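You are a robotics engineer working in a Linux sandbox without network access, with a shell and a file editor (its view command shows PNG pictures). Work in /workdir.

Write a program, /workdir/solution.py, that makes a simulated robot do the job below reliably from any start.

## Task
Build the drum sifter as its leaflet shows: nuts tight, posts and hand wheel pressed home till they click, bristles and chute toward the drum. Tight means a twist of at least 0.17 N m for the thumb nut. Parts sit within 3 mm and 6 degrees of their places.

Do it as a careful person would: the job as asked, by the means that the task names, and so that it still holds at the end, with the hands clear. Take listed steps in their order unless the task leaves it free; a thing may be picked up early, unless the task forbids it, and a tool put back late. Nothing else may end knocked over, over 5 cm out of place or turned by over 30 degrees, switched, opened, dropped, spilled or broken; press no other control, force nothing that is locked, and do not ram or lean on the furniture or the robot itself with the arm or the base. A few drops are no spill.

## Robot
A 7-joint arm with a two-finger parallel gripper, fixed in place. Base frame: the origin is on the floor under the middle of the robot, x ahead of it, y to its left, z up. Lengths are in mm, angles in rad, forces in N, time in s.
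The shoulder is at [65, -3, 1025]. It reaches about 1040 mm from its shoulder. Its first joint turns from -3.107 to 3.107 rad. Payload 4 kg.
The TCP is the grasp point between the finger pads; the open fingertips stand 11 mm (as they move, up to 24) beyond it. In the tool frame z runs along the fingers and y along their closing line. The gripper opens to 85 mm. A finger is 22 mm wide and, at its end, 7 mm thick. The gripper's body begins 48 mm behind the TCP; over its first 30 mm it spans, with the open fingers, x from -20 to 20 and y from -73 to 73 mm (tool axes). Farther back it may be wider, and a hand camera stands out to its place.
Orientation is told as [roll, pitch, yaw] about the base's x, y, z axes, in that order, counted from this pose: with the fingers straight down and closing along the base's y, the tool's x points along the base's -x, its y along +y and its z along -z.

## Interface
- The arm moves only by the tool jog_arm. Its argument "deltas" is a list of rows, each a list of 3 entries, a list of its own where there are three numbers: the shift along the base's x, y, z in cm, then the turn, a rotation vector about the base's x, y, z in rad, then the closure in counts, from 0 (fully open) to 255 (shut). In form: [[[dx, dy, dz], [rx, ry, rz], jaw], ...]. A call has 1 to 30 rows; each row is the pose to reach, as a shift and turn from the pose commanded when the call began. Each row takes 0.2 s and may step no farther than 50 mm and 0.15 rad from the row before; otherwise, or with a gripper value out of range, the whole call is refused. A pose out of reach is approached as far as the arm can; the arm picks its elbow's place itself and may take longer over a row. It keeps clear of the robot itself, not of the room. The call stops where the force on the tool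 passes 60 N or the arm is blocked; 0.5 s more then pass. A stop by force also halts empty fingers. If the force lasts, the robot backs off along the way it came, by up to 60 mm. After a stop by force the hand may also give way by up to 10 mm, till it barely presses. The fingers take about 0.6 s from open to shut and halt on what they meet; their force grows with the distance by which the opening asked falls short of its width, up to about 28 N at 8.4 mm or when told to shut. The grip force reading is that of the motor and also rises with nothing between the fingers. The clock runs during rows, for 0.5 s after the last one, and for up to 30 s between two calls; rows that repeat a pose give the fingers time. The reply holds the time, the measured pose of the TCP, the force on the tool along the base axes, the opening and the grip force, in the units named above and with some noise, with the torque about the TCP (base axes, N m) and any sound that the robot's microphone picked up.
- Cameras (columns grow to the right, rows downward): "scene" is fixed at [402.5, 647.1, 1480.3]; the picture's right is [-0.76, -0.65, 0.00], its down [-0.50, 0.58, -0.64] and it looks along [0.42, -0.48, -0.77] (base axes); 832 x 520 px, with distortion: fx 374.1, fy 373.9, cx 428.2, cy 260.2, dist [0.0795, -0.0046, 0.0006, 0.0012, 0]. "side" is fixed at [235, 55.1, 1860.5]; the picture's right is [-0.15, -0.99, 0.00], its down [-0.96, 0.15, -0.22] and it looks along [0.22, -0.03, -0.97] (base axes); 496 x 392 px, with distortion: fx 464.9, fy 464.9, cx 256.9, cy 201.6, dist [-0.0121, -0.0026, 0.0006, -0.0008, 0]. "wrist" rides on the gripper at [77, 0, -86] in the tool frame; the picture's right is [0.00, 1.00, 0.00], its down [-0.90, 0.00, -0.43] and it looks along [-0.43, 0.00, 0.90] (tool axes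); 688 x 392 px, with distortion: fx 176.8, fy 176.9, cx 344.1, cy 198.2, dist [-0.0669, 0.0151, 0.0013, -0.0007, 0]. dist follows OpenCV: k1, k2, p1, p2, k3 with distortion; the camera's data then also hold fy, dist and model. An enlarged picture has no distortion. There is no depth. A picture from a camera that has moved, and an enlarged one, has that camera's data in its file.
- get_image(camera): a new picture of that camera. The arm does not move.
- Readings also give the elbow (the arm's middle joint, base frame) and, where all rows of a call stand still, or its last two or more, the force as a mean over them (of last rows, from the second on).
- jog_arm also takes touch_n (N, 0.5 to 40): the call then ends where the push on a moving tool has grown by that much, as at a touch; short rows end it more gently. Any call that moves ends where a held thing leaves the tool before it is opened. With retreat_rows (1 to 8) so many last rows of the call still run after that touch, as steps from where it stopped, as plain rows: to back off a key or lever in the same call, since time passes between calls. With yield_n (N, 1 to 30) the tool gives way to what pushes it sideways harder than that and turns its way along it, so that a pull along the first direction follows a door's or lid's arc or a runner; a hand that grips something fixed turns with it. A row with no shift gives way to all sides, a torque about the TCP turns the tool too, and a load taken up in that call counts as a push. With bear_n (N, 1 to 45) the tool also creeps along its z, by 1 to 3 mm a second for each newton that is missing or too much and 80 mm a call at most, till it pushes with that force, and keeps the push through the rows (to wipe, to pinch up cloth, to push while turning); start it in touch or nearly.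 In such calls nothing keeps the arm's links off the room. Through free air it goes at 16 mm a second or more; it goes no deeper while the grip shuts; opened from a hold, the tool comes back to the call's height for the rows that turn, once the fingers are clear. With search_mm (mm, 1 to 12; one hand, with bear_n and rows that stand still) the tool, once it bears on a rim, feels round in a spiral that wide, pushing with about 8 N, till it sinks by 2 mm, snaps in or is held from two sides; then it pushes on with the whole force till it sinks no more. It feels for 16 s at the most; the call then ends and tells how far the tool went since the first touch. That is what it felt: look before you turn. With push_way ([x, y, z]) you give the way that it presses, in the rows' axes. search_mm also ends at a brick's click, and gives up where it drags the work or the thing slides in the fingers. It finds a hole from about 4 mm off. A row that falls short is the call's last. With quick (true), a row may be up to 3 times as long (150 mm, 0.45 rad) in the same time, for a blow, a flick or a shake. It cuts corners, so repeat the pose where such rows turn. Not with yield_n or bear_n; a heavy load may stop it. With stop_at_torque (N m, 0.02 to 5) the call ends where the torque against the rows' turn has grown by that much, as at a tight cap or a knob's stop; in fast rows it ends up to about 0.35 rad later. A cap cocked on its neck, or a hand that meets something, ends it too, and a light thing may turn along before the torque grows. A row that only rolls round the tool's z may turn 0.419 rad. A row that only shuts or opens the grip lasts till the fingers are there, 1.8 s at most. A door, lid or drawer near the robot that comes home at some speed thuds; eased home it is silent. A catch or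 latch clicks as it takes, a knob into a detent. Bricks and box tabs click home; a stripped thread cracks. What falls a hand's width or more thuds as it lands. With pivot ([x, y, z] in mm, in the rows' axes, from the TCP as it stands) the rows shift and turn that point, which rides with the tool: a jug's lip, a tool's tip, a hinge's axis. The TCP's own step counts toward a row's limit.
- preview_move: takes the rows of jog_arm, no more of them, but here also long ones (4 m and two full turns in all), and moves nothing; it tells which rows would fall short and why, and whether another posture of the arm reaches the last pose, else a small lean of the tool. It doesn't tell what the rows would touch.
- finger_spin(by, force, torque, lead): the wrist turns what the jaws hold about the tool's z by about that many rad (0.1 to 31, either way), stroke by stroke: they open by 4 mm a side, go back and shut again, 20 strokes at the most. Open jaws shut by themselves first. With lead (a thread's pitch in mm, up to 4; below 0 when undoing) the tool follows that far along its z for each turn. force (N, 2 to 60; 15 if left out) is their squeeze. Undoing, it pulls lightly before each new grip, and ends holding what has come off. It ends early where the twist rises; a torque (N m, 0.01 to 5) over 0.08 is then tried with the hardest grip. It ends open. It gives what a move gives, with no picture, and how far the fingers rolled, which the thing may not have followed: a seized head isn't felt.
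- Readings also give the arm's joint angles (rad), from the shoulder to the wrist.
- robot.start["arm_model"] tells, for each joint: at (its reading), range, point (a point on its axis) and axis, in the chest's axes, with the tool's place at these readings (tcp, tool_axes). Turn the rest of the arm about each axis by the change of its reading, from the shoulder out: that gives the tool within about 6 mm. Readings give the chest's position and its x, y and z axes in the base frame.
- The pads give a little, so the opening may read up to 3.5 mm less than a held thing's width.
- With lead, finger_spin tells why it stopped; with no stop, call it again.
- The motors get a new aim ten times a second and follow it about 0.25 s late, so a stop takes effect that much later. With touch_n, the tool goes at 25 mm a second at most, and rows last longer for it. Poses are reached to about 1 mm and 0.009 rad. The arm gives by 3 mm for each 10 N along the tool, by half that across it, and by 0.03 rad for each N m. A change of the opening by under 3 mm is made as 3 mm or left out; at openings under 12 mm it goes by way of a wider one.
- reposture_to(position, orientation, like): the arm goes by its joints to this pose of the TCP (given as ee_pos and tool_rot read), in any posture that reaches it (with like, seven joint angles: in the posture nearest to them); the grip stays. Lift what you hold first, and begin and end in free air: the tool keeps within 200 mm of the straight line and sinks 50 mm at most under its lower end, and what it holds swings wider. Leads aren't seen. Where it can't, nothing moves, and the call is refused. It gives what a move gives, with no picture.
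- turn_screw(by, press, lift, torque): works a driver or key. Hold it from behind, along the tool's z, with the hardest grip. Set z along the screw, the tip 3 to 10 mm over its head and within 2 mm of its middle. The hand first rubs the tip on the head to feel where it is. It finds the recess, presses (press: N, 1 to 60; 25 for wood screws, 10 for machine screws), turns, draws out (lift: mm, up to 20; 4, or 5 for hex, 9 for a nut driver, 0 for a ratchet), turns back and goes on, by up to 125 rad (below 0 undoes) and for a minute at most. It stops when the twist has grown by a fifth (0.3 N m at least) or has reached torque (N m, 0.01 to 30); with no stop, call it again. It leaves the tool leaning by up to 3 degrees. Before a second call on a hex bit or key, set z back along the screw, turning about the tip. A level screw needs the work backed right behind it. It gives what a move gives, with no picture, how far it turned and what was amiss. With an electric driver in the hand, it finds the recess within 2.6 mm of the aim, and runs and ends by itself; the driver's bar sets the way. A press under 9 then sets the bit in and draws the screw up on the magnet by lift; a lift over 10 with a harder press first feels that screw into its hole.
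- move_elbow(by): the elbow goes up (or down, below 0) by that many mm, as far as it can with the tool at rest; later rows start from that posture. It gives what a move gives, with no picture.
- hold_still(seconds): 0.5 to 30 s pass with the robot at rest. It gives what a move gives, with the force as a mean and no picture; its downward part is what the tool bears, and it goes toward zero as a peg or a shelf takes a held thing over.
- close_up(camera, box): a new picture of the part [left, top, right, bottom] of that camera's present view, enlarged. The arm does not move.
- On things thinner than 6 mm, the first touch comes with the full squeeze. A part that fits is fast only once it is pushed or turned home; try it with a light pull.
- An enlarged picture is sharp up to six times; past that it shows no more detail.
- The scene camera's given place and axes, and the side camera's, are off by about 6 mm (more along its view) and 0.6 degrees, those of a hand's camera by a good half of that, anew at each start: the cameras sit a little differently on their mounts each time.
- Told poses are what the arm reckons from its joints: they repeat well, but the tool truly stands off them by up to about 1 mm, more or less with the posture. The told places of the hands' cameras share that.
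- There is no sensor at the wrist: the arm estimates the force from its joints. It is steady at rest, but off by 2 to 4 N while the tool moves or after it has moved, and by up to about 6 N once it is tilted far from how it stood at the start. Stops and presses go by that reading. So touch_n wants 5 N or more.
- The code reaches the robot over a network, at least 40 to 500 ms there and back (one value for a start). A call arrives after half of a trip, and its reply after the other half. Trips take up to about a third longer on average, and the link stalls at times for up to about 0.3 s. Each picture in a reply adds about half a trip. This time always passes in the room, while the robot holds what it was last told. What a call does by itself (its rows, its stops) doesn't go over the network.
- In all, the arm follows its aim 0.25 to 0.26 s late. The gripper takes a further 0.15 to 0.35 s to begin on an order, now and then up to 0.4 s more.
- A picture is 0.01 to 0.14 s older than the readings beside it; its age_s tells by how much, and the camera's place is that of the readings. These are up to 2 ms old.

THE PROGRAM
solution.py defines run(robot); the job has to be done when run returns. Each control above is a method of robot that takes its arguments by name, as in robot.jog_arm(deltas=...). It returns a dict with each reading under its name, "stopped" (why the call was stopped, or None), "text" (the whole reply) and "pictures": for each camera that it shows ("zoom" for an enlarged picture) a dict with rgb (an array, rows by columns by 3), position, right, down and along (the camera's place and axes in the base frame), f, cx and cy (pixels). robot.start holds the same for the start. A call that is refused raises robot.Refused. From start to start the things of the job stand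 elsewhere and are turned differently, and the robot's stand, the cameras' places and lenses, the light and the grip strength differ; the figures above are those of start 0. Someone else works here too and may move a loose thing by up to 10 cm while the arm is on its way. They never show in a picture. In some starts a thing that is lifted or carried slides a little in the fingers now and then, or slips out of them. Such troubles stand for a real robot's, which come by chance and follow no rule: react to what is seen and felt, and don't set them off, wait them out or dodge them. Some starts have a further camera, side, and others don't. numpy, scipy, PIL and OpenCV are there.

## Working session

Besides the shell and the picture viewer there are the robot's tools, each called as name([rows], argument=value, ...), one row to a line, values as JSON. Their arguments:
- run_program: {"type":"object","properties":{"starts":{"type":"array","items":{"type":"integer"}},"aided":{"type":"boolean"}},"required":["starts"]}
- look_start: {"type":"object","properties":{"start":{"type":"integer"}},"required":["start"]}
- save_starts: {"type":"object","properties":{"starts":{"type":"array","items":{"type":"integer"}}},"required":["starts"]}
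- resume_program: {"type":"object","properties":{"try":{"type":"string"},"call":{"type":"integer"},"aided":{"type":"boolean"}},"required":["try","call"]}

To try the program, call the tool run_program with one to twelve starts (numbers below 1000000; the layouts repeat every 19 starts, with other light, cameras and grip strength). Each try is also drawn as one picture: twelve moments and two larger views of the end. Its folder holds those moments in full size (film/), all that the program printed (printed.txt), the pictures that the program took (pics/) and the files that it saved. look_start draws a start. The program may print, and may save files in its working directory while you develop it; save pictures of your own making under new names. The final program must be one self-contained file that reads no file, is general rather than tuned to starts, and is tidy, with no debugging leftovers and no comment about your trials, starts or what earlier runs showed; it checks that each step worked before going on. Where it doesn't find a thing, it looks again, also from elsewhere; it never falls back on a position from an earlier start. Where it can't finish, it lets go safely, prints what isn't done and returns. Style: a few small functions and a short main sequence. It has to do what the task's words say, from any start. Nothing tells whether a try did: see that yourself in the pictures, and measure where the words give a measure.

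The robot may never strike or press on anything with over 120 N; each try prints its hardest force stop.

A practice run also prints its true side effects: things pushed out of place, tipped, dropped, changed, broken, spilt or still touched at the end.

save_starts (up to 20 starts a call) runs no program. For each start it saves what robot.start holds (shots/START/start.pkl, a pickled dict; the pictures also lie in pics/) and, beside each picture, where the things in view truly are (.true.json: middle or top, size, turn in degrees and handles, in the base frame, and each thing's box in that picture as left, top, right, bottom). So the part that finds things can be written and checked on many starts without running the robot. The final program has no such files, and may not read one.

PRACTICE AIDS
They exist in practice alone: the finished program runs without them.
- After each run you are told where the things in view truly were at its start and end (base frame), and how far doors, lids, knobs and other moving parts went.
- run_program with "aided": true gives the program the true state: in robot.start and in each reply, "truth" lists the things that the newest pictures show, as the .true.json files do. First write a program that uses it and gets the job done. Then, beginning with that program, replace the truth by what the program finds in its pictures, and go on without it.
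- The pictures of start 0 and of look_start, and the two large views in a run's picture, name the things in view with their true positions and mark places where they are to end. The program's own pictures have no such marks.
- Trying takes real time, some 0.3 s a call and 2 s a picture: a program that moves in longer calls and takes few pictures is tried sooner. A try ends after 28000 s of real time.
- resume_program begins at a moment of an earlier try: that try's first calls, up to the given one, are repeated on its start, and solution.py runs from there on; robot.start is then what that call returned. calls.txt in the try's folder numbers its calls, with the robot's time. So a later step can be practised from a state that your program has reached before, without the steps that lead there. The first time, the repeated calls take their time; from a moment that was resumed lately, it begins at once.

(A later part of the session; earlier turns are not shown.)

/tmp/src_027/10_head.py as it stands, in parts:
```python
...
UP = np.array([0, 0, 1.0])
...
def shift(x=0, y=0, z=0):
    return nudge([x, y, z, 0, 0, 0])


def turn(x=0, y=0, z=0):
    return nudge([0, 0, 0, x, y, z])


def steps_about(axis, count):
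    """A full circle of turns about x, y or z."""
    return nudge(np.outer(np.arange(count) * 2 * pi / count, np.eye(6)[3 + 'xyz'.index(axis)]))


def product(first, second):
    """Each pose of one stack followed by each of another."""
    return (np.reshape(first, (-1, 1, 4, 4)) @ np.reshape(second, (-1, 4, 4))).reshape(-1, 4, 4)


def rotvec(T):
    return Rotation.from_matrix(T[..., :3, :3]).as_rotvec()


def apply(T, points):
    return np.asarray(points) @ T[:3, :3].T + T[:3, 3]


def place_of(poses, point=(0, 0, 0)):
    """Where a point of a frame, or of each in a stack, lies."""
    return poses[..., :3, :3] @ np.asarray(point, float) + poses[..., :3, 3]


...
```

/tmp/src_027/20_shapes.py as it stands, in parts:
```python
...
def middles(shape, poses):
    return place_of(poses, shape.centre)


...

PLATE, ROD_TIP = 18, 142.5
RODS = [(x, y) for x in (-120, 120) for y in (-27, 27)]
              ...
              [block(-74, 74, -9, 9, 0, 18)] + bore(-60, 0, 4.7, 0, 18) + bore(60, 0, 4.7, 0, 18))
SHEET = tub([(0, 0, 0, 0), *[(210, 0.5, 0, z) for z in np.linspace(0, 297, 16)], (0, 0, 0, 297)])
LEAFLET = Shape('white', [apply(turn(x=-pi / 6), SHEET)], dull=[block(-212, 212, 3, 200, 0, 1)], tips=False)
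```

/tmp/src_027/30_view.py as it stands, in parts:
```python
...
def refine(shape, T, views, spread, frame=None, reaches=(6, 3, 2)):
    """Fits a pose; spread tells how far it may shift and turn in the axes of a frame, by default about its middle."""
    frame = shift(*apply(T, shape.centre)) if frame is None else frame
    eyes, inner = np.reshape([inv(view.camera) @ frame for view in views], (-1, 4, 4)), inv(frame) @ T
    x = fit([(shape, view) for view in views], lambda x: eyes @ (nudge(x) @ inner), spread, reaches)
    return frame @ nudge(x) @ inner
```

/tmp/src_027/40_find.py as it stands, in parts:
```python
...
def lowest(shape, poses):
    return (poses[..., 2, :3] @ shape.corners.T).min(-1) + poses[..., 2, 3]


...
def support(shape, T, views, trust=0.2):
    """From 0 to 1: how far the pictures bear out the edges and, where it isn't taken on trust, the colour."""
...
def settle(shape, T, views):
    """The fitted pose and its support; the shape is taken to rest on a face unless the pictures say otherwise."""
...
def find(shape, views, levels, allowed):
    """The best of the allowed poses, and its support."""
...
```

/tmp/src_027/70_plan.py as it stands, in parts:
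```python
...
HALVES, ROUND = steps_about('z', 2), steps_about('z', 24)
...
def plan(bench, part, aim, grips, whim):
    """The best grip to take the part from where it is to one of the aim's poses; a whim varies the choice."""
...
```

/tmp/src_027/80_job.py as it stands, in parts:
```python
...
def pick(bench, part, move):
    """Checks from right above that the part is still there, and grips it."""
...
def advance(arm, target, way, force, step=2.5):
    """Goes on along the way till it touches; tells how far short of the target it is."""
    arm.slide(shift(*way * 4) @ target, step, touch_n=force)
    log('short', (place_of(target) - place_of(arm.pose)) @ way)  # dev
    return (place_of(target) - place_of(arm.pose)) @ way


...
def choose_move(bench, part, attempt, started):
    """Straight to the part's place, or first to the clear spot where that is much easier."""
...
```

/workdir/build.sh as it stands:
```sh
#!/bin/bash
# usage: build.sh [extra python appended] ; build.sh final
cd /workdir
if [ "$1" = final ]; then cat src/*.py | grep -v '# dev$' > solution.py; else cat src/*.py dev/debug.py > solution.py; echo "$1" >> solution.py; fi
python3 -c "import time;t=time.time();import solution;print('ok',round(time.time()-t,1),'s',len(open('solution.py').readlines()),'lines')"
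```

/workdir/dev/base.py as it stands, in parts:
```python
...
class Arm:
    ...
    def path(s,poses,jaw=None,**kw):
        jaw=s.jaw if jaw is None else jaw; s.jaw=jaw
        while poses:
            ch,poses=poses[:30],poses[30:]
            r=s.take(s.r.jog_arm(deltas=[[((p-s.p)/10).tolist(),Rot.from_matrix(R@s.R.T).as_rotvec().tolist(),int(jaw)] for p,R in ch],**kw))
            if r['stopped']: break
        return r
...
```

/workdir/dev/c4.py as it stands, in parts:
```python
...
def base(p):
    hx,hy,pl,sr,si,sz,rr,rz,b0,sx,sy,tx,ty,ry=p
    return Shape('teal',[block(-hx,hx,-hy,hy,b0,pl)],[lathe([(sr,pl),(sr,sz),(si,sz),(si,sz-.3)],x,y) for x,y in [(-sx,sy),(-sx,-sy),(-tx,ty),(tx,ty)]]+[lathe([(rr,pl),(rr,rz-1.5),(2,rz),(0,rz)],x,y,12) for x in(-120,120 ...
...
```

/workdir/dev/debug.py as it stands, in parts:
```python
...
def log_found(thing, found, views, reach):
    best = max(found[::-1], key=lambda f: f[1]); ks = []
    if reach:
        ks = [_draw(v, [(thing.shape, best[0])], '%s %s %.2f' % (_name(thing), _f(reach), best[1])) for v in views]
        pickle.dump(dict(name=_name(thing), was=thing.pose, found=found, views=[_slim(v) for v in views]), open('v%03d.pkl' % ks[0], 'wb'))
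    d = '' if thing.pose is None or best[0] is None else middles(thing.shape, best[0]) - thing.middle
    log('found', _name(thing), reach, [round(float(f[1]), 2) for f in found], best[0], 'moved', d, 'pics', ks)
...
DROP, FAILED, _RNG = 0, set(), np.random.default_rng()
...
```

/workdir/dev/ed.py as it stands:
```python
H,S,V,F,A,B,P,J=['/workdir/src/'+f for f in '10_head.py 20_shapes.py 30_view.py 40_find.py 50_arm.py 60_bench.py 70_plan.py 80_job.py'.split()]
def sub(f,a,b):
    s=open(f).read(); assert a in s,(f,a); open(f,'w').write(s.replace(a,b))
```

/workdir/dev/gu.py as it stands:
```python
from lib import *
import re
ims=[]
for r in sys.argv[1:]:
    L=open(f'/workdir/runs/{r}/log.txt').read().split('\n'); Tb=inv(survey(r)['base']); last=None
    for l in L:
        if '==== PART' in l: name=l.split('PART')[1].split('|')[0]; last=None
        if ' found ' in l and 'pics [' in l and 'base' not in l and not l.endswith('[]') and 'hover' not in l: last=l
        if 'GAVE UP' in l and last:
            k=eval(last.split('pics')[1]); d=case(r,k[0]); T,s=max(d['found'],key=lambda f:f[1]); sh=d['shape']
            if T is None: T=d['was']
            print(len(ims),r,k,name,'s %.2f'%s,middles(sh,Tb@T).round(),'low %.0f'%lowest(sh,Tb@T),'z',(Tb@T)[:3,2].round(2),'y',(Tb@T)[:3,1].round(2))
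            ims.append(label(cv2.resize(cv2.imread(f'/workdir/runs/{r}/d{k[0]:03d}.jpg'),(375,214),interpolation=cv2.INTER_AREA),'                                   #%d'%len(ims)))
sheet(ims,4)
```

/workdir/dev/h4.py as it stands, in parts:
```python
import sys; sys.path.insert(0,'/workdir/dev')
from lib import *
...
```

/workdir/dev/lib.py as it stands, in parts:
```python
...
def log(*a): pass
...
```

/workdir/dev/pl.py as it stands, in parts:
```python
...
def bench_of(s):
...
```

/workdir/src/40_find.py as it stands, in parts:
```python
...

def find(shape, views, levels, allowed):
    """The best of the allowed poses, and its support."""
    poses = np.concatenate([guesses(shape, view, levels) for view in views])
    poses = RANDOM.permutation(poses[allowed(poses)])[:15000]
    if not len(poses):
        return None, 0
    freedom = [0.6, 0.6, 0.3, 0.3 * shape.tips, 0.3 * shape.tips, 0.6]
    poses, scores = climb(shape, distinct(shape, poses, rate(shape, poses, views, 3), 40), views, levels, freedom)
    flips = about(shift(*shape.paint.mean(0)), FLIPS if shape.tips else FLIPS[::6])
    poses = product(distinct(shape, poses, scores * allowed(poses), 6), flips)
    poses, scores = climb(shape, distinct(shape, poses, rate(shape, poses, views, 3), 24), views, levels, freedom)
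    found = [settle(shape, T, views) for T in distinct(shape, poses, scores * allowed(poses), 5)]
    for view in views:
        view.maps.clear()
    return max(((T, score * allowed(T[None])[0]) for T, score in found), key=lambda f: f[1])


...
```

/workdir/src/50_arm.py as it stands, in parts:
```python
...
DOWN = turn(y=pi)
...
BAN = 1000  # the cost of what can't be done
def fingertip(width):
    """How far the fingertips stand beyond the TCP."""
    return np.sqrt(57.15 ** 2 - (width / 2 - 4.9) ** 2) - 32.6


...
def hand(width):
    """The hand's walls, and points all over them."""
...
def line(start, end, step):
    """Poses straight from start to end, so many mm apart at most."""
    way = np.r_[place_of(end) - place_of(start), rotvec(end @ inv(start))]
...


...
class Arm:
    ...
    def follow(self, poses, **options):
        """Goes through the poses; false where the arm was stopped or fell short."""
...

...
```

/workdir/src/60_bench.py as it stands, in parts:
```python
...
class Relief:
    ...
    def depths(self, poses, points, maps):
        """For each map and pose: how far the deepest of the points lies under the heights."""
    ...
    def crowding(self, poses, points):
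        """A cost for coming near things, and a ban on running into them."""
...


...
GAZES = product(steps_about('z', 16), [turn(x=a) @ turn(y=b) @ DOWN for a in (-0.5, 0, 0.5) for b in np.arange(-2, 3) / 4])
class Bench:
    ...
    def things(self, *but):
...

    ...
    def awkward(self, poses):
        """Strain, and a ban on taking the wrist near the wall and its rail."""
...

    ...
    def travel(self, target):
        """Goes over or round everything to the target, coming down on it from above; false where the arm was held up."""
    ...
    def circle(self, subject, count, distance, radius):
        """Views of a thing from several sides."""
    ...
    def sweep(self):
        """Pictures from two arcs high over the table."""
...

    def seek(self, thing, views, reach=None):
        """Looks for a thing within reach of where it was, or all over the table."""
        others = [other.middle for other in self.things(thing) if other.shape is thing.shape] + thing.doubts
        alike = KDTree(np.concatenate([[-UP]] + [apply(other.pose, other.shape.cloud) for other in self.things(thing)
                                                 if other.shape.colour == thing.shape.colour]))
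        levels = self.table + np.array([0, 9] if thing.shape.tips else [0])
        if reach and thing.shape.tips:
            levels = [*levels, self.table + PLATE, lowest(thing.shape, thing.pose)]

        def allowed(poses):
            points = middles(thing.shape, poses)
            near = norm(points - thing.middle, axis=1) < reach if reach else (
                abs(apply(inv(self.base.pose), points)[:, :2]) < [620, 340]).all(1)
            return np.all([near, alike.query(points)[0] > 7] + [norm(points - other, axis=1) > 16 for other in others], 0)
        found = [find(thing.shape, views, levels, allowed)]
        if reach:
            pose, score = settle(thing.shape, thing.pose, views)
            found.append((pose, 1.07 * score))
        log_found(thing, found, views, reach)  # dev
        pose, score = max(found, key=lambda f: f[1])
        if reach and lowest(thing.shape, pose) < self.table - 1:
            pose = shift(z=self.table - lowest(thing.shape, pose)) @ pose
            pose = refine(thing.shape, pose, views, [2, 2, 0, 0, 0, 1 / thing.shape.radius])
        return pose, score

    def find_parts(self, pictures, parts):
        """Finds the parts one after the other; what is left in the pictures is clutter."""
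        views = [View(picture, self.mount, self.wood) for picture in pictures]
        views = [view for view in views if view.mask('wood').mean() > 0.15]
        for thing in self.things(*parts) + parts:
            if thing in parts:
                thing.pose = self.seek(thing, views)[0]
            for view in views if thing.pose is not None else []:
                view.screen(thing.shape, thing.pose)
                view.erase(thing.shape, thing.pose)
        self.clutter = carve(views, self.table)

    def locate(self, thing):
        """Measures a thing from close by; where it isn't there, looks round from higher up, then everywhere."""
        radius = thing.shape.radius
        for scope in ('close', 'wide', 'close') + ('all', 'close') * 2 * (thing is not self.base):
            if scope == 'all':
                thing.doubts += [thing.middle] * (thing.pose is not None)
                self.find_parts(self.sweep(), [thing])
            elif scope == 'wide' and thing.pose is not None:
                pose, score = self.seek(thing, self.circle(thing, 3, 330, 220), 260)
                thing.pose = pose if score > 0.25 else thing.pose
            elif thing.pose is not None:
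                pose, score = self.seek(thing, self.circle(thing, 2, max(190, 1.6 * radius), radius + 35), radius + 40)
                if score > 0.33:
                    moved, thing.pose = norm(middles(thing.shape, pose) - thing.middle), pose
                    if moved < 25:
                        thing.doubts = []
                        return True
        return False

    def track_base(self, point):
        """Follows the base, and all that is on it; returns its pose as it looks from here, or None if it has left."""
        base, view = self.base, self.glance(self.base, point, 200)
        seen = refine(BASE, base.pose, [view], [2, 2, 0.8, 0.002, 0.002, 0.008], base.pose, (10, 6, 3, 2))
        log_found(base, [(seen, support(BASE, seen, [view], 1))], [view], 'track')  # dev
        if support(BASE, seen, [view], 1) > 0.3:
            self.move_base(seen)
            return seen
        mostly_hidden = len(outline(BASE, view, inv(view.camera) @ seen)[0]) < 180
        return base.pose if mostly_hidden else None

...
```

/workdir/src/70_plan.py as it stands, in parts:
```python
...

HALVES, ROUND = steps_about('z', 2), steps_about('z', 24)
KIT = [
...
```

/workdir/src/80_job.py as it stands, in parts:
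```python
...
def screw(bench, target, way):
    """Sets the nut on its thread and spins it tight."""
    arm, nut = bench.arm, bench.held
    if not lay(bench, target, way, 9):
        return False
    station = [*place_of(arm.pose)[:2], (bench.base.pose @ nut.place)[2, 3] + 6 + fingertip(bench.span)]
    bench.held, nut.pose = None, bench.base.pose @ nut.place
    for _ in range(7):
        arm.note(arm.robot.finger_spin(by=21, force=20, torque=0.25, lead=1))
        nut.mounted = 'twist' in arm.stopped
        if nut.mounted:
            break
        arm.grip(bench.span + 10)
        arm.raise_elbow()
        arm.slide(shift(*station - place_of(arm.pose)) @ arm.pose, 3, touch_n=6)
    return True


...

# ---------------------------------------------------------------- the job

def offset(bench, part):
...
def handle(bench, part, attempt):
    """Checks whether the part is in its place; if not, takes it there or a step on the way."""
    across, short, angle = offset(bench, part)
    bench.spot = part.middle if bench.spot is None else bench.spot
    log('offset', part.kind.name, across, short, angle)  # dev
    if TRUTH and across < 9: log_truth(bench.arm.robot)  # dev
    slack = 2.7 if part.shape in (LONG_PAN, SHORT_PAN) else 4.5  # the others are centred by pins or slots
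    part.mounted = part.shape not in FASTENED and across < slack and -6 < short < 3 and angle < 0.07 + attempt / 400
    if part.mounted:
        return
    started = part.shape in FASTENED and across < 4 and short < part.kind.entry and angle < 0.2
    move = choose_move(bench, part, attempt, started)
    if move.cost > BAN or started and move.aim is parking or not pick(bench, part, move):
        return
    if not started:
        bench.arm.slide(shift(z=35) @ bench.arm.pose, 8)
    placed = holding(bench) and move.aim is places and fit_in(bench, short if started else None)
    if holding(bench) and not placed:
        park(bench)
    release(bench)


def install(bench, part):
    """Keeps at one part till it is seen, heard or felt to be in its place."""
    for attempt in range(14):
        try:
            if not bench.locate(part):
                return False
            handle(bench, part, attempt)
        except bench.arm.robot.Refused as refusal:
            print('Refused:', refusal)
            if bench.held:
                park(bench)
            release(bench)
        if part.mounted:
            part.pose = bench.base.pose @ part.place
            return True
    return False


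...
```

View /workdir/pics/a.png

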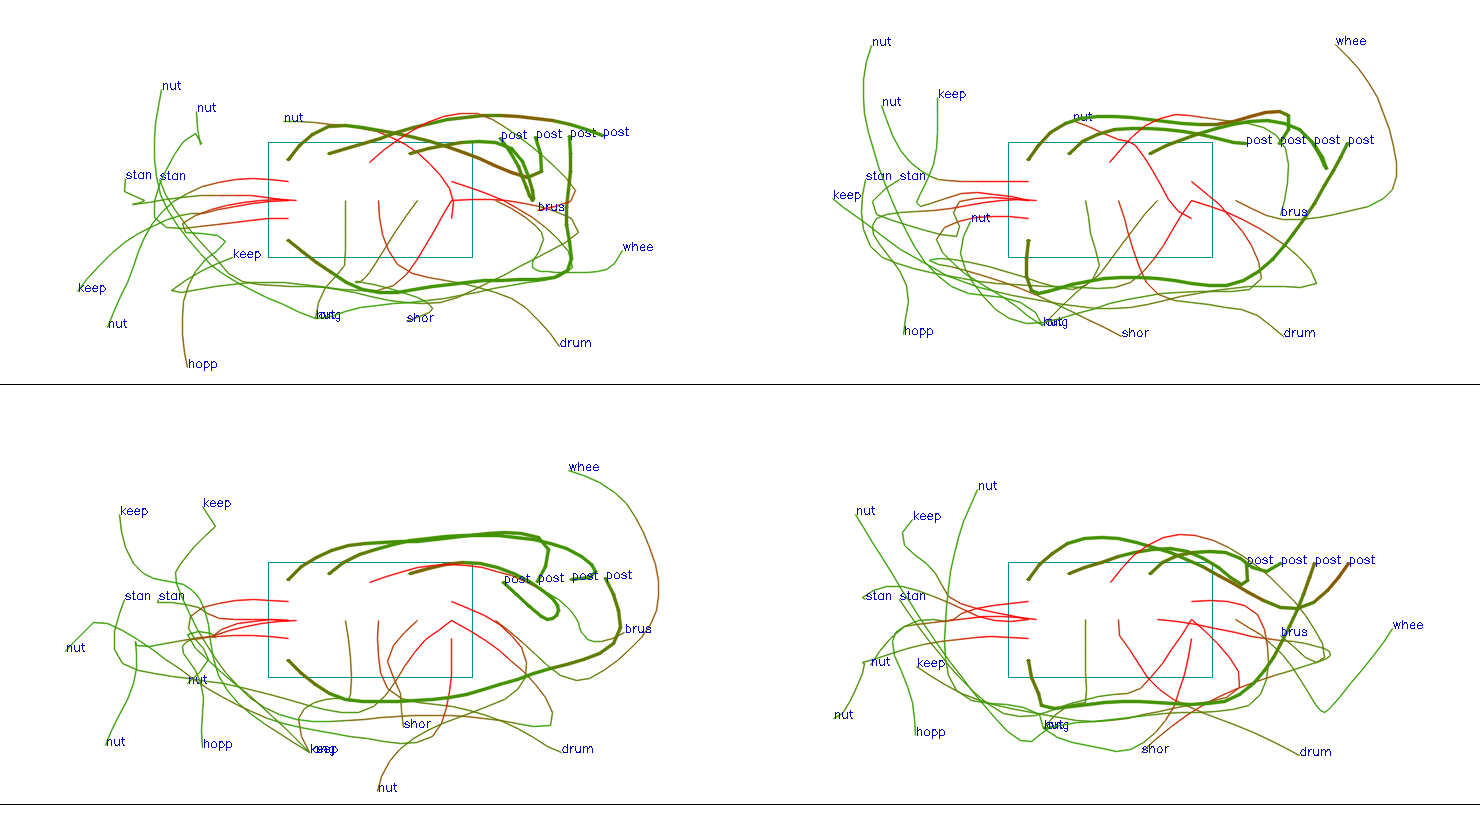

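```bash
cd /workdir; python3 - <<'E'
import sys; sys.path.insert(0,'/workdir/dev')
from ed import *
s=open(B).read()
a=s.index("    def seek(self"); b=s.index("    def find_parts(")
s=s[:a]+'''    def odds(self, thing, reach):
        """A function that tells for poses how likely the thing lies so: resting, not within others, and not taken for one."""
        shape, rests = thing.shape, self.table + np.array([0, TRAY, PLATE])
        others = [other.middle for other in self.things(thing) if other.shape is shape] + thing.doubts
        alike = KDTree(np.concatenate([[-UP]] + [apply(other.pose, other.shape.cloud) for other in self.things(thing)
                                                 if other.shape.colour == shape.colour]))
        built = self.relief(thing, *[part for part in self.parts if thing is self.base or not part.mounted])

        def odds(poses):
            points, low = middles(shape, poses), lowest(shape, poses)
            near = norm(points - thing.middle, axis=1) < reach if reach else (
                abs(apply(inv(self.base.pose), points)[:, :2]) < [620, 340]).all(1)
            free = (alike.query(points)[0] > 7) & (built.depths(poses, shape.centre[None], [built.heights])[0] < 12)
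            hover = abs(low[:, None] - rests).min(1).clip(0, 6) * (low < rests[-1] + 6)
            apart = np.all([near, free] + [norm(points - other, axis=1) > 16 for other in others], 0)
            return apart / (1 + hover ** 2 / shape.radius / 3)
        return odds

    def seek(self, thing, views, reach=None):
        """Looks for a thing within reach of where it was, or all over the table."""
        shape, odds = thing.shape, self.odds(thing, reach)
        levels = self.table + np.array([0, TRAY] if shape.tips else [0])
        if reach and shape.tips:
            levels = [*levels, self.table + PLATE, *lowest(shape, np.array([thing.pose, self.base.pose @ thing.place]))]
        found = [find(shape, views, levels, odds)]
        if reach:
            pose, score = settle(shape, thing.pose, views)
            found.append((pose, 1.07 * score * odds(pose[None])[0]))
        log_found(thing, found, views, reach)  # dev
        pose, score = max(found, key=lambda f: f[1])
        if reach and score and lowest(shape, pose) < self.table - 1:
            pose = refine(shape, shift(z=self.table - lowest(shape, pose)) @ pose, views, [2, 2, 0, 0, 0, 1 / shape.radius])
        return pose, score

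'''+s[b:]
a=s.index("    def locate(self"); b=s.index("    def track_base(")
s=s[:a]+'''    def confirm(self, thing):
        """Measures a thing from close by; true once it is seen where it was expected."""
        radius = thing.shape.radius
        for _ in range(3):
            pose, score = self.seek(thing, self.circle(thing, 2, max(190, 1.6 * radius), radius + 35), radius + 40)
            if score < 0.33:
                break
            moved, thing.pose = norm(middles(thing.shape, pose) - thing.middle), pose
            if moved < 25:
                thing.doubts = []
                return True
        return False

    def locate(self, thing):
        """Measures a thing; where it isn't there, looks round from higher up, then everywhere."""
        for scope in ('close', 'wide', 'wide') + ('all', 'all') * (thing is not self.base):
            if scope == 'all':
                thing.doubts += [thing.middle] * (thing.pose is not None)
                self.find_parts(self.sweep(), [thing])
            elif scope == 'wide' and thing.pose is not None:
                pose, score = self.seek(thing, self.circle(thing, 3, 330, 220), 260)
                thing.pose = pose if score > 0.25 else thing.pose
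            if thing.pose is not None and self.confirm(thing):
                return True
        return False

'''+s[b:]
s=s.replace("for scope in ('close', 'wide', 'wide')","for scope in ('close', 'wide')")
open(B,'w').write(s)
sub(S,"PLATE, ROD_TIP = 18, 142.5","TRAY, PLATE, ROD_TIP = 9, 18, 142.5")
sub(S,"np.linspace(0, 297, 16)","np.linspace(0, 297, 28)")
sub(F,'''def find(shape, views, levels, allowed):
    """The best of the allowed poses, and its support."""''','''def find(shape, views, levels, odds):
    """The best pose by support and odds, and its score."""''')
s=open(F).read(); s=s.replace("poses[allowed(poses)]","poses[odds(poses) > 0]").replace("allowed(","odds("); open(F,'w').write(s)
sub(J,"""        if nut.mounted:
            break
""","""        if nut.mounted or arm.width < bench.span:
            break
""")
sub(J,'''# ---------------------------------------------------------------- the job
''','''def drags(bench, part):
    """Ways to slide the part, the easiest first: the shift, and the pose in which the shut fingers press on its top."""
    relief, cloud, options = bench.relief(part), apply(part.pose, part.shape.cloud), []
    top = cloud[norm(cloud - part.middle - 200 * UP, axis=1).argmin()]
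    tools = product([shift(*top + 4 * way) for way in COMPASS[::3]], GAZES @ shift(z=-fingertip(0)))
    for way in COMPASS @ bench.base.pose[:3, :3].T:
        costs = 30 * (1 + tools[:, 2, 2])
        for length in (0, 14, 28, 50, 75, 100, 130, 160):
            step = shift(*way * length)
            costs += (relief.crowding(step @ tools, hand(0).cloud) + bench.awkward(step @ tools)) / 4
            if costs.min() > BAN / 4 or length and relief.crowding(shift(z=4) @ step[None], cloud)[0] > BAN:
                break
            options += [(costs.min() + length / 3, step, tools[costs.argmin()])] * (length > 0)
    return [option[1:] for option in sorted(options, key=lambda option: option[0])]


def drag(bench, part):
    """Slides a part that the fingers can't get round to where they can."""
    arm, pose = bench.arm, part.pose
    for step, tool in drags(bench, part):
        part.pose = step @ pose
        freed, part.pose = plan(bench, part, parking, part.kind.grips, 0).cost < 500, pose
        if freed:
            log('DRAG', step, tool)  # dev
            arm.grip(0)
            if bench.travel(shift(z=30) @ tool) and advance(arm, shift(z=-3) @ tool, -UP, 6, 2) < 10:
                arm.follow(line(arm.pose, step @ arm.pose, 4), bear_n=6, push_way=[0, 0, -1])
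                part.pose = step @ pose
            arm.slide(shift(z=40) @ arm.pose, 5)
            return


# ---------------------------------------------------------------- the job
''')
sub(J,'''    if move.cost > BAN or started and move.aim is parking or not pick(bench, part, move):
        return
''','''    if move.cost > BAN and not started:
        drag(bench, part)
        part.stuck = getattr(part, 'stuck', 0) + 1  # dev
    if move.cost > BAN or started and move.aim is parking or not pick(bench, part, move):
        return
''')
sub(J,'''            if not bench.locate(part):
''','''            if DROP and getattr(part, 'stuck', 0) > 3 or DROP and attempt > 8: return False  # dev
            if not bench.locate(part):
''')
sub(P,"HALVES, ROUND = steps_about('z', 2), steps_about('z', 24)","HALVES, ROUND, COMPASS = steps_about('z', 2), steps_about('z', 24), steps_about('z', 12)[:, :3, 0]")
E
grep -n "allowed" src/*.py; ./build.sh ''; cat > dev/gap.py <<'E'
from pl import *
class Fake:
    def grip(s,w): pass
    def slide(s,*a,**k): pass
    pose=np.eye(4)
import lib
for L in map(int,sys.argv[1:]):
    b=bench_of(L); print(L,'leaflet',place_of(inv(b.base.pose)@b.leaflet.pose).round(),'base',place_of(b.base.pose).round())
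    for idx,T0 in [(12,turn(y=pi/2)),(5,turn(z=pi/2)),(7,turn())]:
        for n,p in enumerate(b.parts):
            if n<idx: p.pose,p.mounted=b.base.pose@p.place,True
        p=b.parts[idx]; b.arm=Fake(); b.travel=lambda T:False; w=[7,9,11.6][[12,5,7].index(idx)]
        for x,y in [(0,84.5+w),(0,113),(0,140-w),(100,84.5+w),(100,140-w),(0,-84.5-w)]:
            T=shift(x,y,0)@T0@shift(*-p.shape.centre); p.pose=b.base.pose@shift(z=-lowest(p.shape,T))@T; t=time.time()
            c=choose_move(b,p,0,False).cost; out=[]
            lib.log=lambda *a: out.append((b.base.pose[:3,:3].T@place_of(a[1])).round().tolist()) if a[0]=='DRAG' else 0
            if c>BAN: drag(b,p)
            print(p.kind.name[:4],x,y,round(c),out,round(time.time()-t),flush=True)
        b=bench_of(L)
E
cd dev; timeout 570 python3 gap.py 8
```

```text
ok 2.2 s 1541 lines
8 leaflet [-31. 142.   0.] base [525.  93. 740.]
post 0 91.5 1017 [] 7
post 0 113 412 [] 1
post 0 133 1017 [[-0.0, -14.0, -0.0]] 4
post 100 91.5 1017 [[-14.0, 24.0, 0.0]] 11
post 100 133 1018 [] 7
post 0 -91.5 1018 [[-7.0, -12.0, -0.0]] 4
keep 0 93.5 1026 [] 5
keep 0 113 1026 [[-14.0, 0.0, 0.0]] 5
keep 0 131 1026 [[-0.0, -14.0, -0.0]] 9
keep 100 93.5 1026 [] 12
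keep 100 131 1026 [] 11
keep 0 -93.5 1018 [[-0.0, -14.0, -0.0]] 7
nut 0 96.1 1003 [[7.0, 12.0, 0.0]] 2
nut 0 113 23 [] 0
nut 0 128.4 1003 [[12.0, -7.0, -0.0]] 2
nut 100 96.1 1002 [[-7.0, 12.0, 0.0]] 2
nut 100 128.4 43 [] 0
nut 0 -96.1 1002 [[-12.0, -7.0, 0.0]] 2
```

```bash
cd /workdir; python3 - <<'E'
import sys; sys.path.insert(0,'/workdir/dev')
from ed import *
sub(J,'''    relief, cloud, options = bench.relief(part), apply(part.pose, part.shape.cloud), []
    top = cloud[norm(cloud - part.middle - 200 * UP, axis=1).argmin()]
    tools = product([shift(*top + 4 * way) for way in COMPASS[::3]], GAZES @ shift(z=-fingertip(0)))
    for way in COMPASS @ bench.base.pose[:3, :3].T:
        costs = 30 * (1 + tools[:, 2, 2])
        for length in (0, 14, 28, 50, 75, 100, 130, 160):
''','''    relief, cloud, options = bench.relief(part), apply(part.pose, part.shape.cloud), []
    top = shift(*cloud[norm(cloud - part.middle - 200 * UP, axis=1).argmin()]) @ turn(*rotvec(bench.base.pose))
    leans = [shift(y=y) @ turn(a, b) for y in (-4, 4) for a in np.arange(-2, 3) / 10 for b in (-0.3, 0, 0.3)]
    tools = top @ product(leans, ROUND @ DOWN @ shift(z=-fingertip(0)))
    for way in (top @ ROUND[::2])[:, :3, 0]:
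        costs = 30 * (1 + tools[:, 2, 2])
        for length in (0, 14, 28, 50, 75, 100, 130, 160, 200):
''')
sub(P,"HALVES, ROUND, COMPASS = steps_about('z', 2), steps_about('z', 24), steps_about('z', 12)[:, :3, 0]","HALVES, ROUND = steps_about('z', 2), steps_about('z', 24)")
E
cd dev; timeout 570 python3 gap.py 8 10
```

```text
8 leaflet [-31. 142.   0.] base [525.  93. 740.]
post 0 91.5 1017 [] 6
post 0 113 412 [] 1
post 0 133 1017 [[7.0, -12.0, -0.0]] 5
post 100 91.5 1017 [] 9
post 100 133 1018 [] 7
post 0 -91.5 1018 [[7.0, -12.0, -0.0]] 4
keep 0 93.5 1028 [] 7
keep 0 113 1028 [[-50.0, -0.0, -0.0]] 30
keep 0 131 1028 [[0.0, -14.0, -0.0]] 9
keep 100 93.5 1028 [] 16
keep 100 131 1028 [[-12.0, -7.0, -0.0]] 7
keep 0 -93.5 1018 [[0.0, -14.0, -0.0]] 4
nut 0 96.1 1003 [[-7.0, 12.0, 0.0]] 2
nut 0 113 23 [] 0
nut 0 128.4 1003 [[12.0, -7.0, -0.0]] 2
nut 100 96.1 1002 [[-7.0, 12.0, 0.0]] 2
nut 100 128.4 42 [] 0
nut 0 -96.1 1002 [[-7.0, -12.0, -0.0]] 2
10 leaflet [ -4. 158.   1.] base [575. 145. 740.]
post 0 91.5 1018 [] 7
post 0 113 105 [] 2
post 0 133 100 [] 2
post 100 91.5 1018 [[12.0, 7.0, -0.0]] 5
post 100 133 67 [] 2
post 0 -91.5 1018 [[-12.0, -7.0, -0.0]] 4
keep 0 93.5 1018 [[-0.0, 14.0, 0.0]] 10
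keep 0 113 94 [] 2
keep 0 131 31 [] 0
keep 100 93.5 1018 [[12.0, 7.0, -0.0]] 4
keep 100 131 27 [] 0
keep 0 -93.5 75 [] 2
nut 0 96.1 1002 [[-12.0, 7.0, 0.0]] 2
nut 0 113 7 [] 0
nut 0 128.4 18 [] 0
nut 100 96.1 1002 [[-7.0, 12.0, 0.0]] 2
nut 100 128.4 18 [] 0
nut 0 -96.1 40 [] 1
```

```bash
cd /workdir; ./build.sh "DROP={'long pan':.5,'short pan':.5,'stand':.5,'drum':.5,'keeper':.7,'nut':.7,'wheel':1,'post':.55,'brush':1,'hopper':1}"; cat > dr.sh <<'E'
#!/bin/bash
for r in "$@"; do echo "== $r"; awk '/==== PART/{if(l&&(d||n>2||g))print l, "t",$1-t0; l=$4; t0=$1; d=n=g=0} /DROP/{sub(/^ *[0-9]+ DROP [a-z ]*/,""); l=l" | "$0; d=1} /LOST/&&!d{l=l" LOST"; d=1} /DRAG/{l=l" DRAG"} /GAVE UP/{l=l" GAVEUP"; g=1} / plan /{n++; l=l" p"int($3)} END{print l}' /workdir/runs/$r/log.txt | cut -c1-170; done
E
chmod +x dr.sh
```

```text
ok 2.4 s 1542 lines
```

run_program(starts=[111,112,113,108])

```text
start 111: the program ran to its end; ended at 2808 s after 1159 calls; force stops 0; side effects: tw tray2 was pushed out of place; picture: runs/028_start111/film.png
truly, at the start (base frame, mm): long catch pan middle [266.0, 362.0, 755.0], turned -111.0 degrees; short catch pan middle [344.0, 270.0, 755.0], turned -47.0 degrees; drum stand middle [218.0, 716.0, 799.0], turned -43.0 degrees; axle keeper middle [306.0, 620.0, 755.0], turned -135.0 degrees; drum stand middle [254.0, 681.0, 799.0], turned -43.0 degrees; axle keeper middle [215.0, 808.0, 746.0], turned 153.0 degrees; mesh drum middle [486.0, 124.0, 802.0], turned -142.0 degrees; drum brush middle [603.0, 221.0, 758.0], turned 145.0 degrees; feed hopper middle [110.0, 526.0, 787.0], turned 45.0 degrees; thumb nut middle [179.0, 575.0, 756.0], turned -109.0 degrees; thumb nut middle [39.0, 690.0, 747.0], turned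 -119.0 degrees; thumb nut middle [27.0, 512.0, 747.0], turned -84.0 degrees; thumb nut middle [233.0, 597.0, 756.0], turned 139.0 degrees; hand wheel middle [707.0, 129.0, 752.0], turned 94.0 degrees; metal post middle [646.0, 356.0, 824.0], turned -45.0 degrees; metal post middle [681.0, 320.0, 824.0], turned -45.0 degrees
truly, at the end (base frame, mm): long catch pan middle [420.0, 463.0, 773.0], turned -45.0 degrees; short catch pan middle [495.0, 389.0, 773.0], turned 135.0 degrees; drum stand middle [530.0, 354.0, 808.0], turned -45.0 degrees; axle keeper middle [360.0, 523.0, 864.0], turned 135.0 degrees; drum stand middle [360.0, 524.0, 808.0], turned -45.0 degrees; axle keeper middle [530.0, 355.0, 864.0], turned 135.0 degrees; mesh drum middle [453.0, 431.0, 852.0], turned -135.0 degrees; drum brush middle [616.0, 243.0, 758.0], turned 149.0 degrees; feed hopper middle [110.0, 526.0, 787.0], turned 45.0 degrees; thumb nut middle [511.0, 335.0, 877.0], turned -133.0 degrees; thumb nut middle [267.0, 361.0, 747.0], turned 4.0 degrees; thumb nut middle [380.0, 543.0, 877.0], turned -133.0 degrees; thumb nut middle [550.0, 373.0, 877.0], turned 117.0 degrees; hand wheel middle [554.0, 331.0, 852.0], turned 45.0 degrees; metal post middle [451.0, 529.0, 833.0], turned -3.0 degrees; metal post middle [403.0, 566.0, 833.0], turned -31.0 degrees
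Not done: the nut and all after it.
Not done: the post and all after it.
robot s 2808 real 2668

start 112: the program ran to its end; ended at 1327 s after 695 calls; force stops 0; side effects: none; picture: runs/028_start112/film.png
truly, at the start (base frame, mm): long catch pan middle [387.0, 114.0, 755.0], turned -59.0 degrees; short catch pan middle [391.0, -37.0, 755.0], turned -98.0 degrees; drum stand middle [605.0, 405.0, 799.0], turned -90.0 degrees; axle keeper middle [695.0, 477.0, 746.0], turned -17.0 degrees; drum stand middle [605.0, 355.0, 799.0], turned -90.0 degrees; axle keeper middle [569.0, 279.0, 755.0], turned -119.0 degrees; mesh drum middle [374.0, -238.0, 802.0], turned -180.0 degrees; drum brush middle [533.0, -227.0, 758.0], turned -98.0 degrees; feed hopper middle [391.0, 311.0, 787.0], turned 4.0 degrees; thumb nut middle [322.0, 298.0, 747.0], turned 32.0 degrees; thumb nut middle [517.0, 490.0, 747.0], turned 155.0 degrees; thumb nut middle [733.0, 290.0, 747.0], turned -107.0 degrees; thumb nut middle [425.0, 464.0, 747.0], turned 69.0 degrees; hand wheel middle [685.0, -360.0, 752.0], turned 3.0 degrees; metal post middle [658.0, -155.0, 824.0], turned -90.0 degrees; metal post middle [658.0, -205.0, 824.0], turned -90.0 degrees
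truly, at the end (base frame, mm): long catch pan middle [578.0, 82.0, 773.0], turned -91.0 degrees; short catch pan middle [576.0, -23.0, 773.0], turned 89.0 degrees; drum stand middle [574.0, 247.0, 763.0], turned 90.0 degrees; axle keeper middle [695.0, 477.0, 746.0], turned -17.0 degrees; drum stand middle [575.0, -74.0, 808.0], turned -91.0 degrees; axle keeper middle [571.0, 288.0, 755.0], turned -103.0 degrees; mesh drum middle [374.0, -238.0, 802.0], turned -180.0 degrees; drum brush middle [632.0, 44.0, 905.0], turned -91.0 degrees; feed hopper middle [579.0, 153.0, 907.0], turned -91.0 degrees; thumb nut middle [322.0, 298.0, 747.0], turned 32.0 degrees; thumb nut middle [517.0, 490.0, 747.0], turned 155.0 degrees; thumb nut middle [733.0, 290.0, 747.0], turned -107.0 degrees; thumb nut middle [425.0, 464.0, 747.0], turned 69.0 degrees; hand wheel middle [685.0, -360.0, 752.0], turned 3.0 degrees; metal post middle [646.0, 105.0, 833.0], turned -92.0 degrees; metal post middle [640.0, 165.0, 833.0], turned -179.0 degrees
Not done: the stand and all after it.
robot s 1327 real 1236

start 113: the program ran to its end; ended at 1250 s after 622 calls; force stops 0; side effects: none; picture: runs/028_start113/film.png
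truly, at the start (base frame, mm): long catch pan middle [190.0, 372.0, 755.0], turned -41.0 degrees; short catch pan middle [272.0, 277.0, 755.0], turned -40.0 degrees; drum stand middle [141.0, 714.0, 799.0], turned -45.0 degrees; axle keeper middle [276.0, 654.0, 755.0], turned -167.0 degrees; drum stand middle [177.0, 679.0, 799.0], turned -45.0 degrees; axle keeper middle [213.0, 857.0, 746.0], turned -24.0 degrees; mesh drum middle [436.0, 86.0, 802.0], turned -139.0 degrees; drum brush middle [517.0, 221.0, 758.0], turned -46.0 degrees; feed hopper middle [58.0, 489.0, 787.0], turned 45.0 degrees; thumb nut middle [235.0, 569.0, 756.0], turned 128.0 degrees; thumb nut middle [40.0, 414.0, 747.0], turned 14.0 degrees; thumb nut middle [107.0, 634.0, 756.0], turned 134.0 degrees; thumb nut middle [98.0, 532.0, 747.0], turned 141.0 degrees; hand wheel middle [704.0, 371.0, 752.0], turned 110.0 degrees; metal post middle [558.0, 331.0, 824.0], turned -46.0 degrees; metal post middle [593.0, 295.0, 824.0], turned -46.0 degrees
truly, at the end (base frame, mm): long catch pan middle [346.0, 466.0, 773.0], turned -45.0 degrees; short catch pan middle [421.0, 391.0, 773.0], turned 135.0 degrees; drum stand middle [208.0, 409.0, 758.0], turned 45.0 degrees; axle keeper middle [276.0, 654.0, 755.0], turned -167.0 degrees; drum stand middle [287.0, 524.0, 808.0], turned -45.0 degrees; axle keeper middle [213.0, 857.0, 746.0], turned -24.0 degrees; mesh drum middle [436.0, 86.0, 802.0], turned -139.0 degrees; drum brush middle [410.0, 477.0, 905.0], turned -45.0 degrees; feed hopper middle [295.0, 515.0, 907.0], turned -45.0 degrees; thumb nut middle [235.0, 569.0, 756.0], turned 127.0 degrees; thumb nut middle [40.0, 414.0, 747.0], turned 14.0 degrees; thumb nut middle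 [107.0, 634.0, 756.0], turned 134.0 degrees; thumb nut middle [98.0, 533.0, 747.0], turned 141.0 degrees; hand wheel middle [704.0, 371.0, 752.0], turned 110.0 degrees; metal post middle [377.0, 530.0, 833.0], turned -48.0 degrees; metal post middle [462.0, 445.0, 833.0], turned 164.0 degrees
Not done: the stand and all after it.
robot s 1250 real 1195

start 108: the program ran to its end; ended at 1169 s after 572 calls; force stops 0; side effects: none; picture: runs/028_start108/film.png
truly, at the start (base frame, mm): long catch pan middle [340.0, 145.0, 755.0], turned 85.0 degrees; short catch pan middle [325.0, 28.0, 755.0], turned -89.0 degrees; drum stand middle [555.0, 405.0, 799.0], turned -90.0 degrees; axle keeper middle [675.0, 299.0, 746.0], turned 167.0 degrees; drum stand middle [555.0, 355.0, 799.0], turned -90.0 degrees; axle keeper middle [528.0, 453.0, 746.0], turned -80.0 degrees; mesh drum middle [324.0, -211.0, 802.0], turned 179.0 degrees; drum brush middle [502.0, -206.0, 758.0], turned -90.0 degrees; feed hopper middle [327.0, 349.0, 787.0], turned 16.0 degrees; thumb nut middle [665.0, 382.0, 747.0], turned 47.0 degrees; thumb nut middle [753.0, 397.0, 747.0], turned -80.0 degrees; thumb nut middle [494.0, 250.0, 756.0], turned 146.0 degrees; thumb nut middle [643.0, 100.0, 747.0], turned -88.0 degrees; hand wheel middle [753.0, -287.0, 752.0], turned -108.0 degrees; metal post middle [608.0, -155.0, 824.0], turned -90.0 degrees; metal post middle [608.0, -205.0, 824.0], turned -90.0 degrees
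truly, at the end (base frame, mm): long catch pan middle [525.0, 82.0, 773.0], turned 90.0 degrees; short catch pan middle [526.0, -25.0, 773.0], turned 90.0 degrees; drum stand middle [340.0, 145.0, 749.0], turned -165.0 degrees; axle keeper middle [675.0, 299.0, 746.0], turned 167.0 degrees; drum stand middle [525.0, 166.0, 808.0], turned -90.0 degrees; axle keeper middle [528.0, 453.0, 746.0], turned -80.0 degrees; mesh drum middle [324.0, -211.0, 802.0], turned 179.0 degrees; drum brush middle [502.0, -206.0, 758.0], turned -90.0 degrees; feed hopper middle [327.0, 349.0, 787.0], turned 16.0 degrees; thumb nut middle [665.0, 382.0, 747.0], turned 47.0 degrees; thumb nut middle [753.0, 397.0, 747.0], turned -80.0 degrees; thumb nut middle [494.0, 250.0, 756.0], turned 146.0 degrees; thumb nut middle [643.0, 99.0, 747.0], turned -88.0 degrees; hand wheel middle [753.0, -287.0, 752.0], turned -108.0 degrees; metal post middle [676.0, 42.0, 750.0], turned 1.0 degrees; metal post middle [465.0, 165.0, 833.0], turned 22.0 degrees
Not done: the stand and all after it.
Not done: the post and all after it.
Not done: the post and all after it.
robot s 1169 real 1109
```

```bash
cd /workdir; ./dr.sh 028_start111 028_start112 028_start113 028_start108; cd dev; python3 gu.py 028_start111 028_start112 028_start113 028_start108
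```

```text
== 028_start111
short p3 | 6/36 at [52.0, -133.6] h 95.6 p4 t 101
keeper p29 | 2/34 at [-444.7, 87.2] h 35 p30 t 96
nut p1 | 1/22 at [-464.4, -109.0] h 36.3 p4110 p485 p2160 p485 p0 p40 p4110 p519 p2160 p484 p2160 p484 p2160 p484 GAVEUP t 352
nut p7 | 14/26 at [-318.6, -30.3] h 48 p11 t 268
nut p4 | 22/28 at [107.0, -79.6] h 170 p18 t 253
nut p5 | 11/36 at [-91.6, -171.1] h 45.3 p1 t 269
wheel p18 | 8/23 at [289.3, -170.9] h 44.6 p12 p18 t 106
post p3 | 11/29 at [149.1, -111.7] h 62 p108 p60 p29 t 141
post p4 | 1/27 at [323.9, 114.6] h 45.8 p52 p19 p1020 p69 p1020 p47 p1020 p40 p1020 p42 p2 t 466
post GAVEUP
== 028_start112
stand p0 | 8/17 at [-249.5, 7.7] h 58.5 p66 p35 p56 p37 p93 p44 p108 p55 p120 p65 p127 p64 p138 p66 p134 p62 GAVEUP t 221
post p0 | 7/23 at [159.2, 55.8] h 79.3 p1010 p1010 p98 DRAG p1010 p270 p31 t 207
brush p8 | 7/25 at [192.5, -98.8] h 64.5 p6 p0 t 117
hopper p1 | 20/22 at [-107.5, -0.0] h 164 p0
== 028_start113
stand p1 | 31/37 at [79.3, -35.3] h 170 p1180 p19 p34 p41 p48 p57 p59 p45 p54 GAVEUP t 247
post p0 | 25/30 at [-94.0, 58.8] h 76 p1020 p1040 p1040 p1040 p1040 p1040 p1020 p615 p90 p123 t 174
post p0 | 4/28 at [297.4, 6.7] h 54.3 p0 p37 t 117
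post p0 | 5/13 at [158.7, 68.3] h 46 p1010 p1030 p1030 p1030 p264 DRAG p234 p270 t 131
brush p15 | 5/23 at [233.3, -18.8] h 76.4 p6 t 86
hopper p1 | 5/25 at [-262.4, -95.7] h 42.8 p23
== 028_start108
long p1 | 11/14 at [-36.0, -0.0] h 53 p0 t 114
short p1 | 33/35 at [70.0, -0.0] h 53 t 53
stand p0 | 21/32 at [5.2, -135.9] h 48 p1020 p34 p1020 p273 p1030 p271 p1030 p272 p1030 p272 p1030 p272 p1030 p271 p1030 p273 GAVEUP t 363
post p0 | 34/37 at [-120.0, 60.0] h 97.5 p1020 p1110 p1020 p1120 p1020 p1120 p1110 p1020 p1110 GAVEUP t 108
post p0 | 7/16 at [62.2, 109.2] h 46 GAVEUP t 255
post p0
0 028_start111 [114, 115]  nut <-120.0 -27.0 130.0  s 0.64 [ -72. -181.    7.] low -0 z [-0.  0. -1.] y [ 0.1  -0.99 -0.  ]
1 028_start111 [260, 261]  post <60.0 68.0 18.0  s 0.21 [198.  -2.  81.] low 14 z [-0.43  0.32  0.85] y [-0.86  0.16 -0.49]
2 028_start112 [54, 55]  stand <-120.0 0.0 18.0  s 0.66 [-201.   -3.   24.] low 0 z [ 0.96  0.   -0.28] y [-0.    1.    0.01]
3 028_start113 [56, 57]  stand <120.0 0.0 18.0  s 0.65 [ -95. -138.   19.] low 0 z [-0.17  0.97  0.19] y [-0.98 -0.17 -0.  ]
4 028_start108 [53, 54]  stand <120.0 0.0 18.0  s 0.76 [-100. -184.    8.] low -1 z [ 0.26 -0.97 -0.  ] y [0.97 0.26 0.  ]
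5 028_start108 [80, 81]  post <-120.0 60.0 18.0  s 0.44 [-48. 100.  20.] low 0 z [ 0.77  0.6  -0.21] y [-0.64  0.76 -0.14]
6 028_start108 [101, 102]  post <-60.0 68.0 18.0  s 0.28 [ -0. 152.  11.] low 4 z [-1.    0.01  0.  ] y [-0.01 -1.   -0.  ]
```

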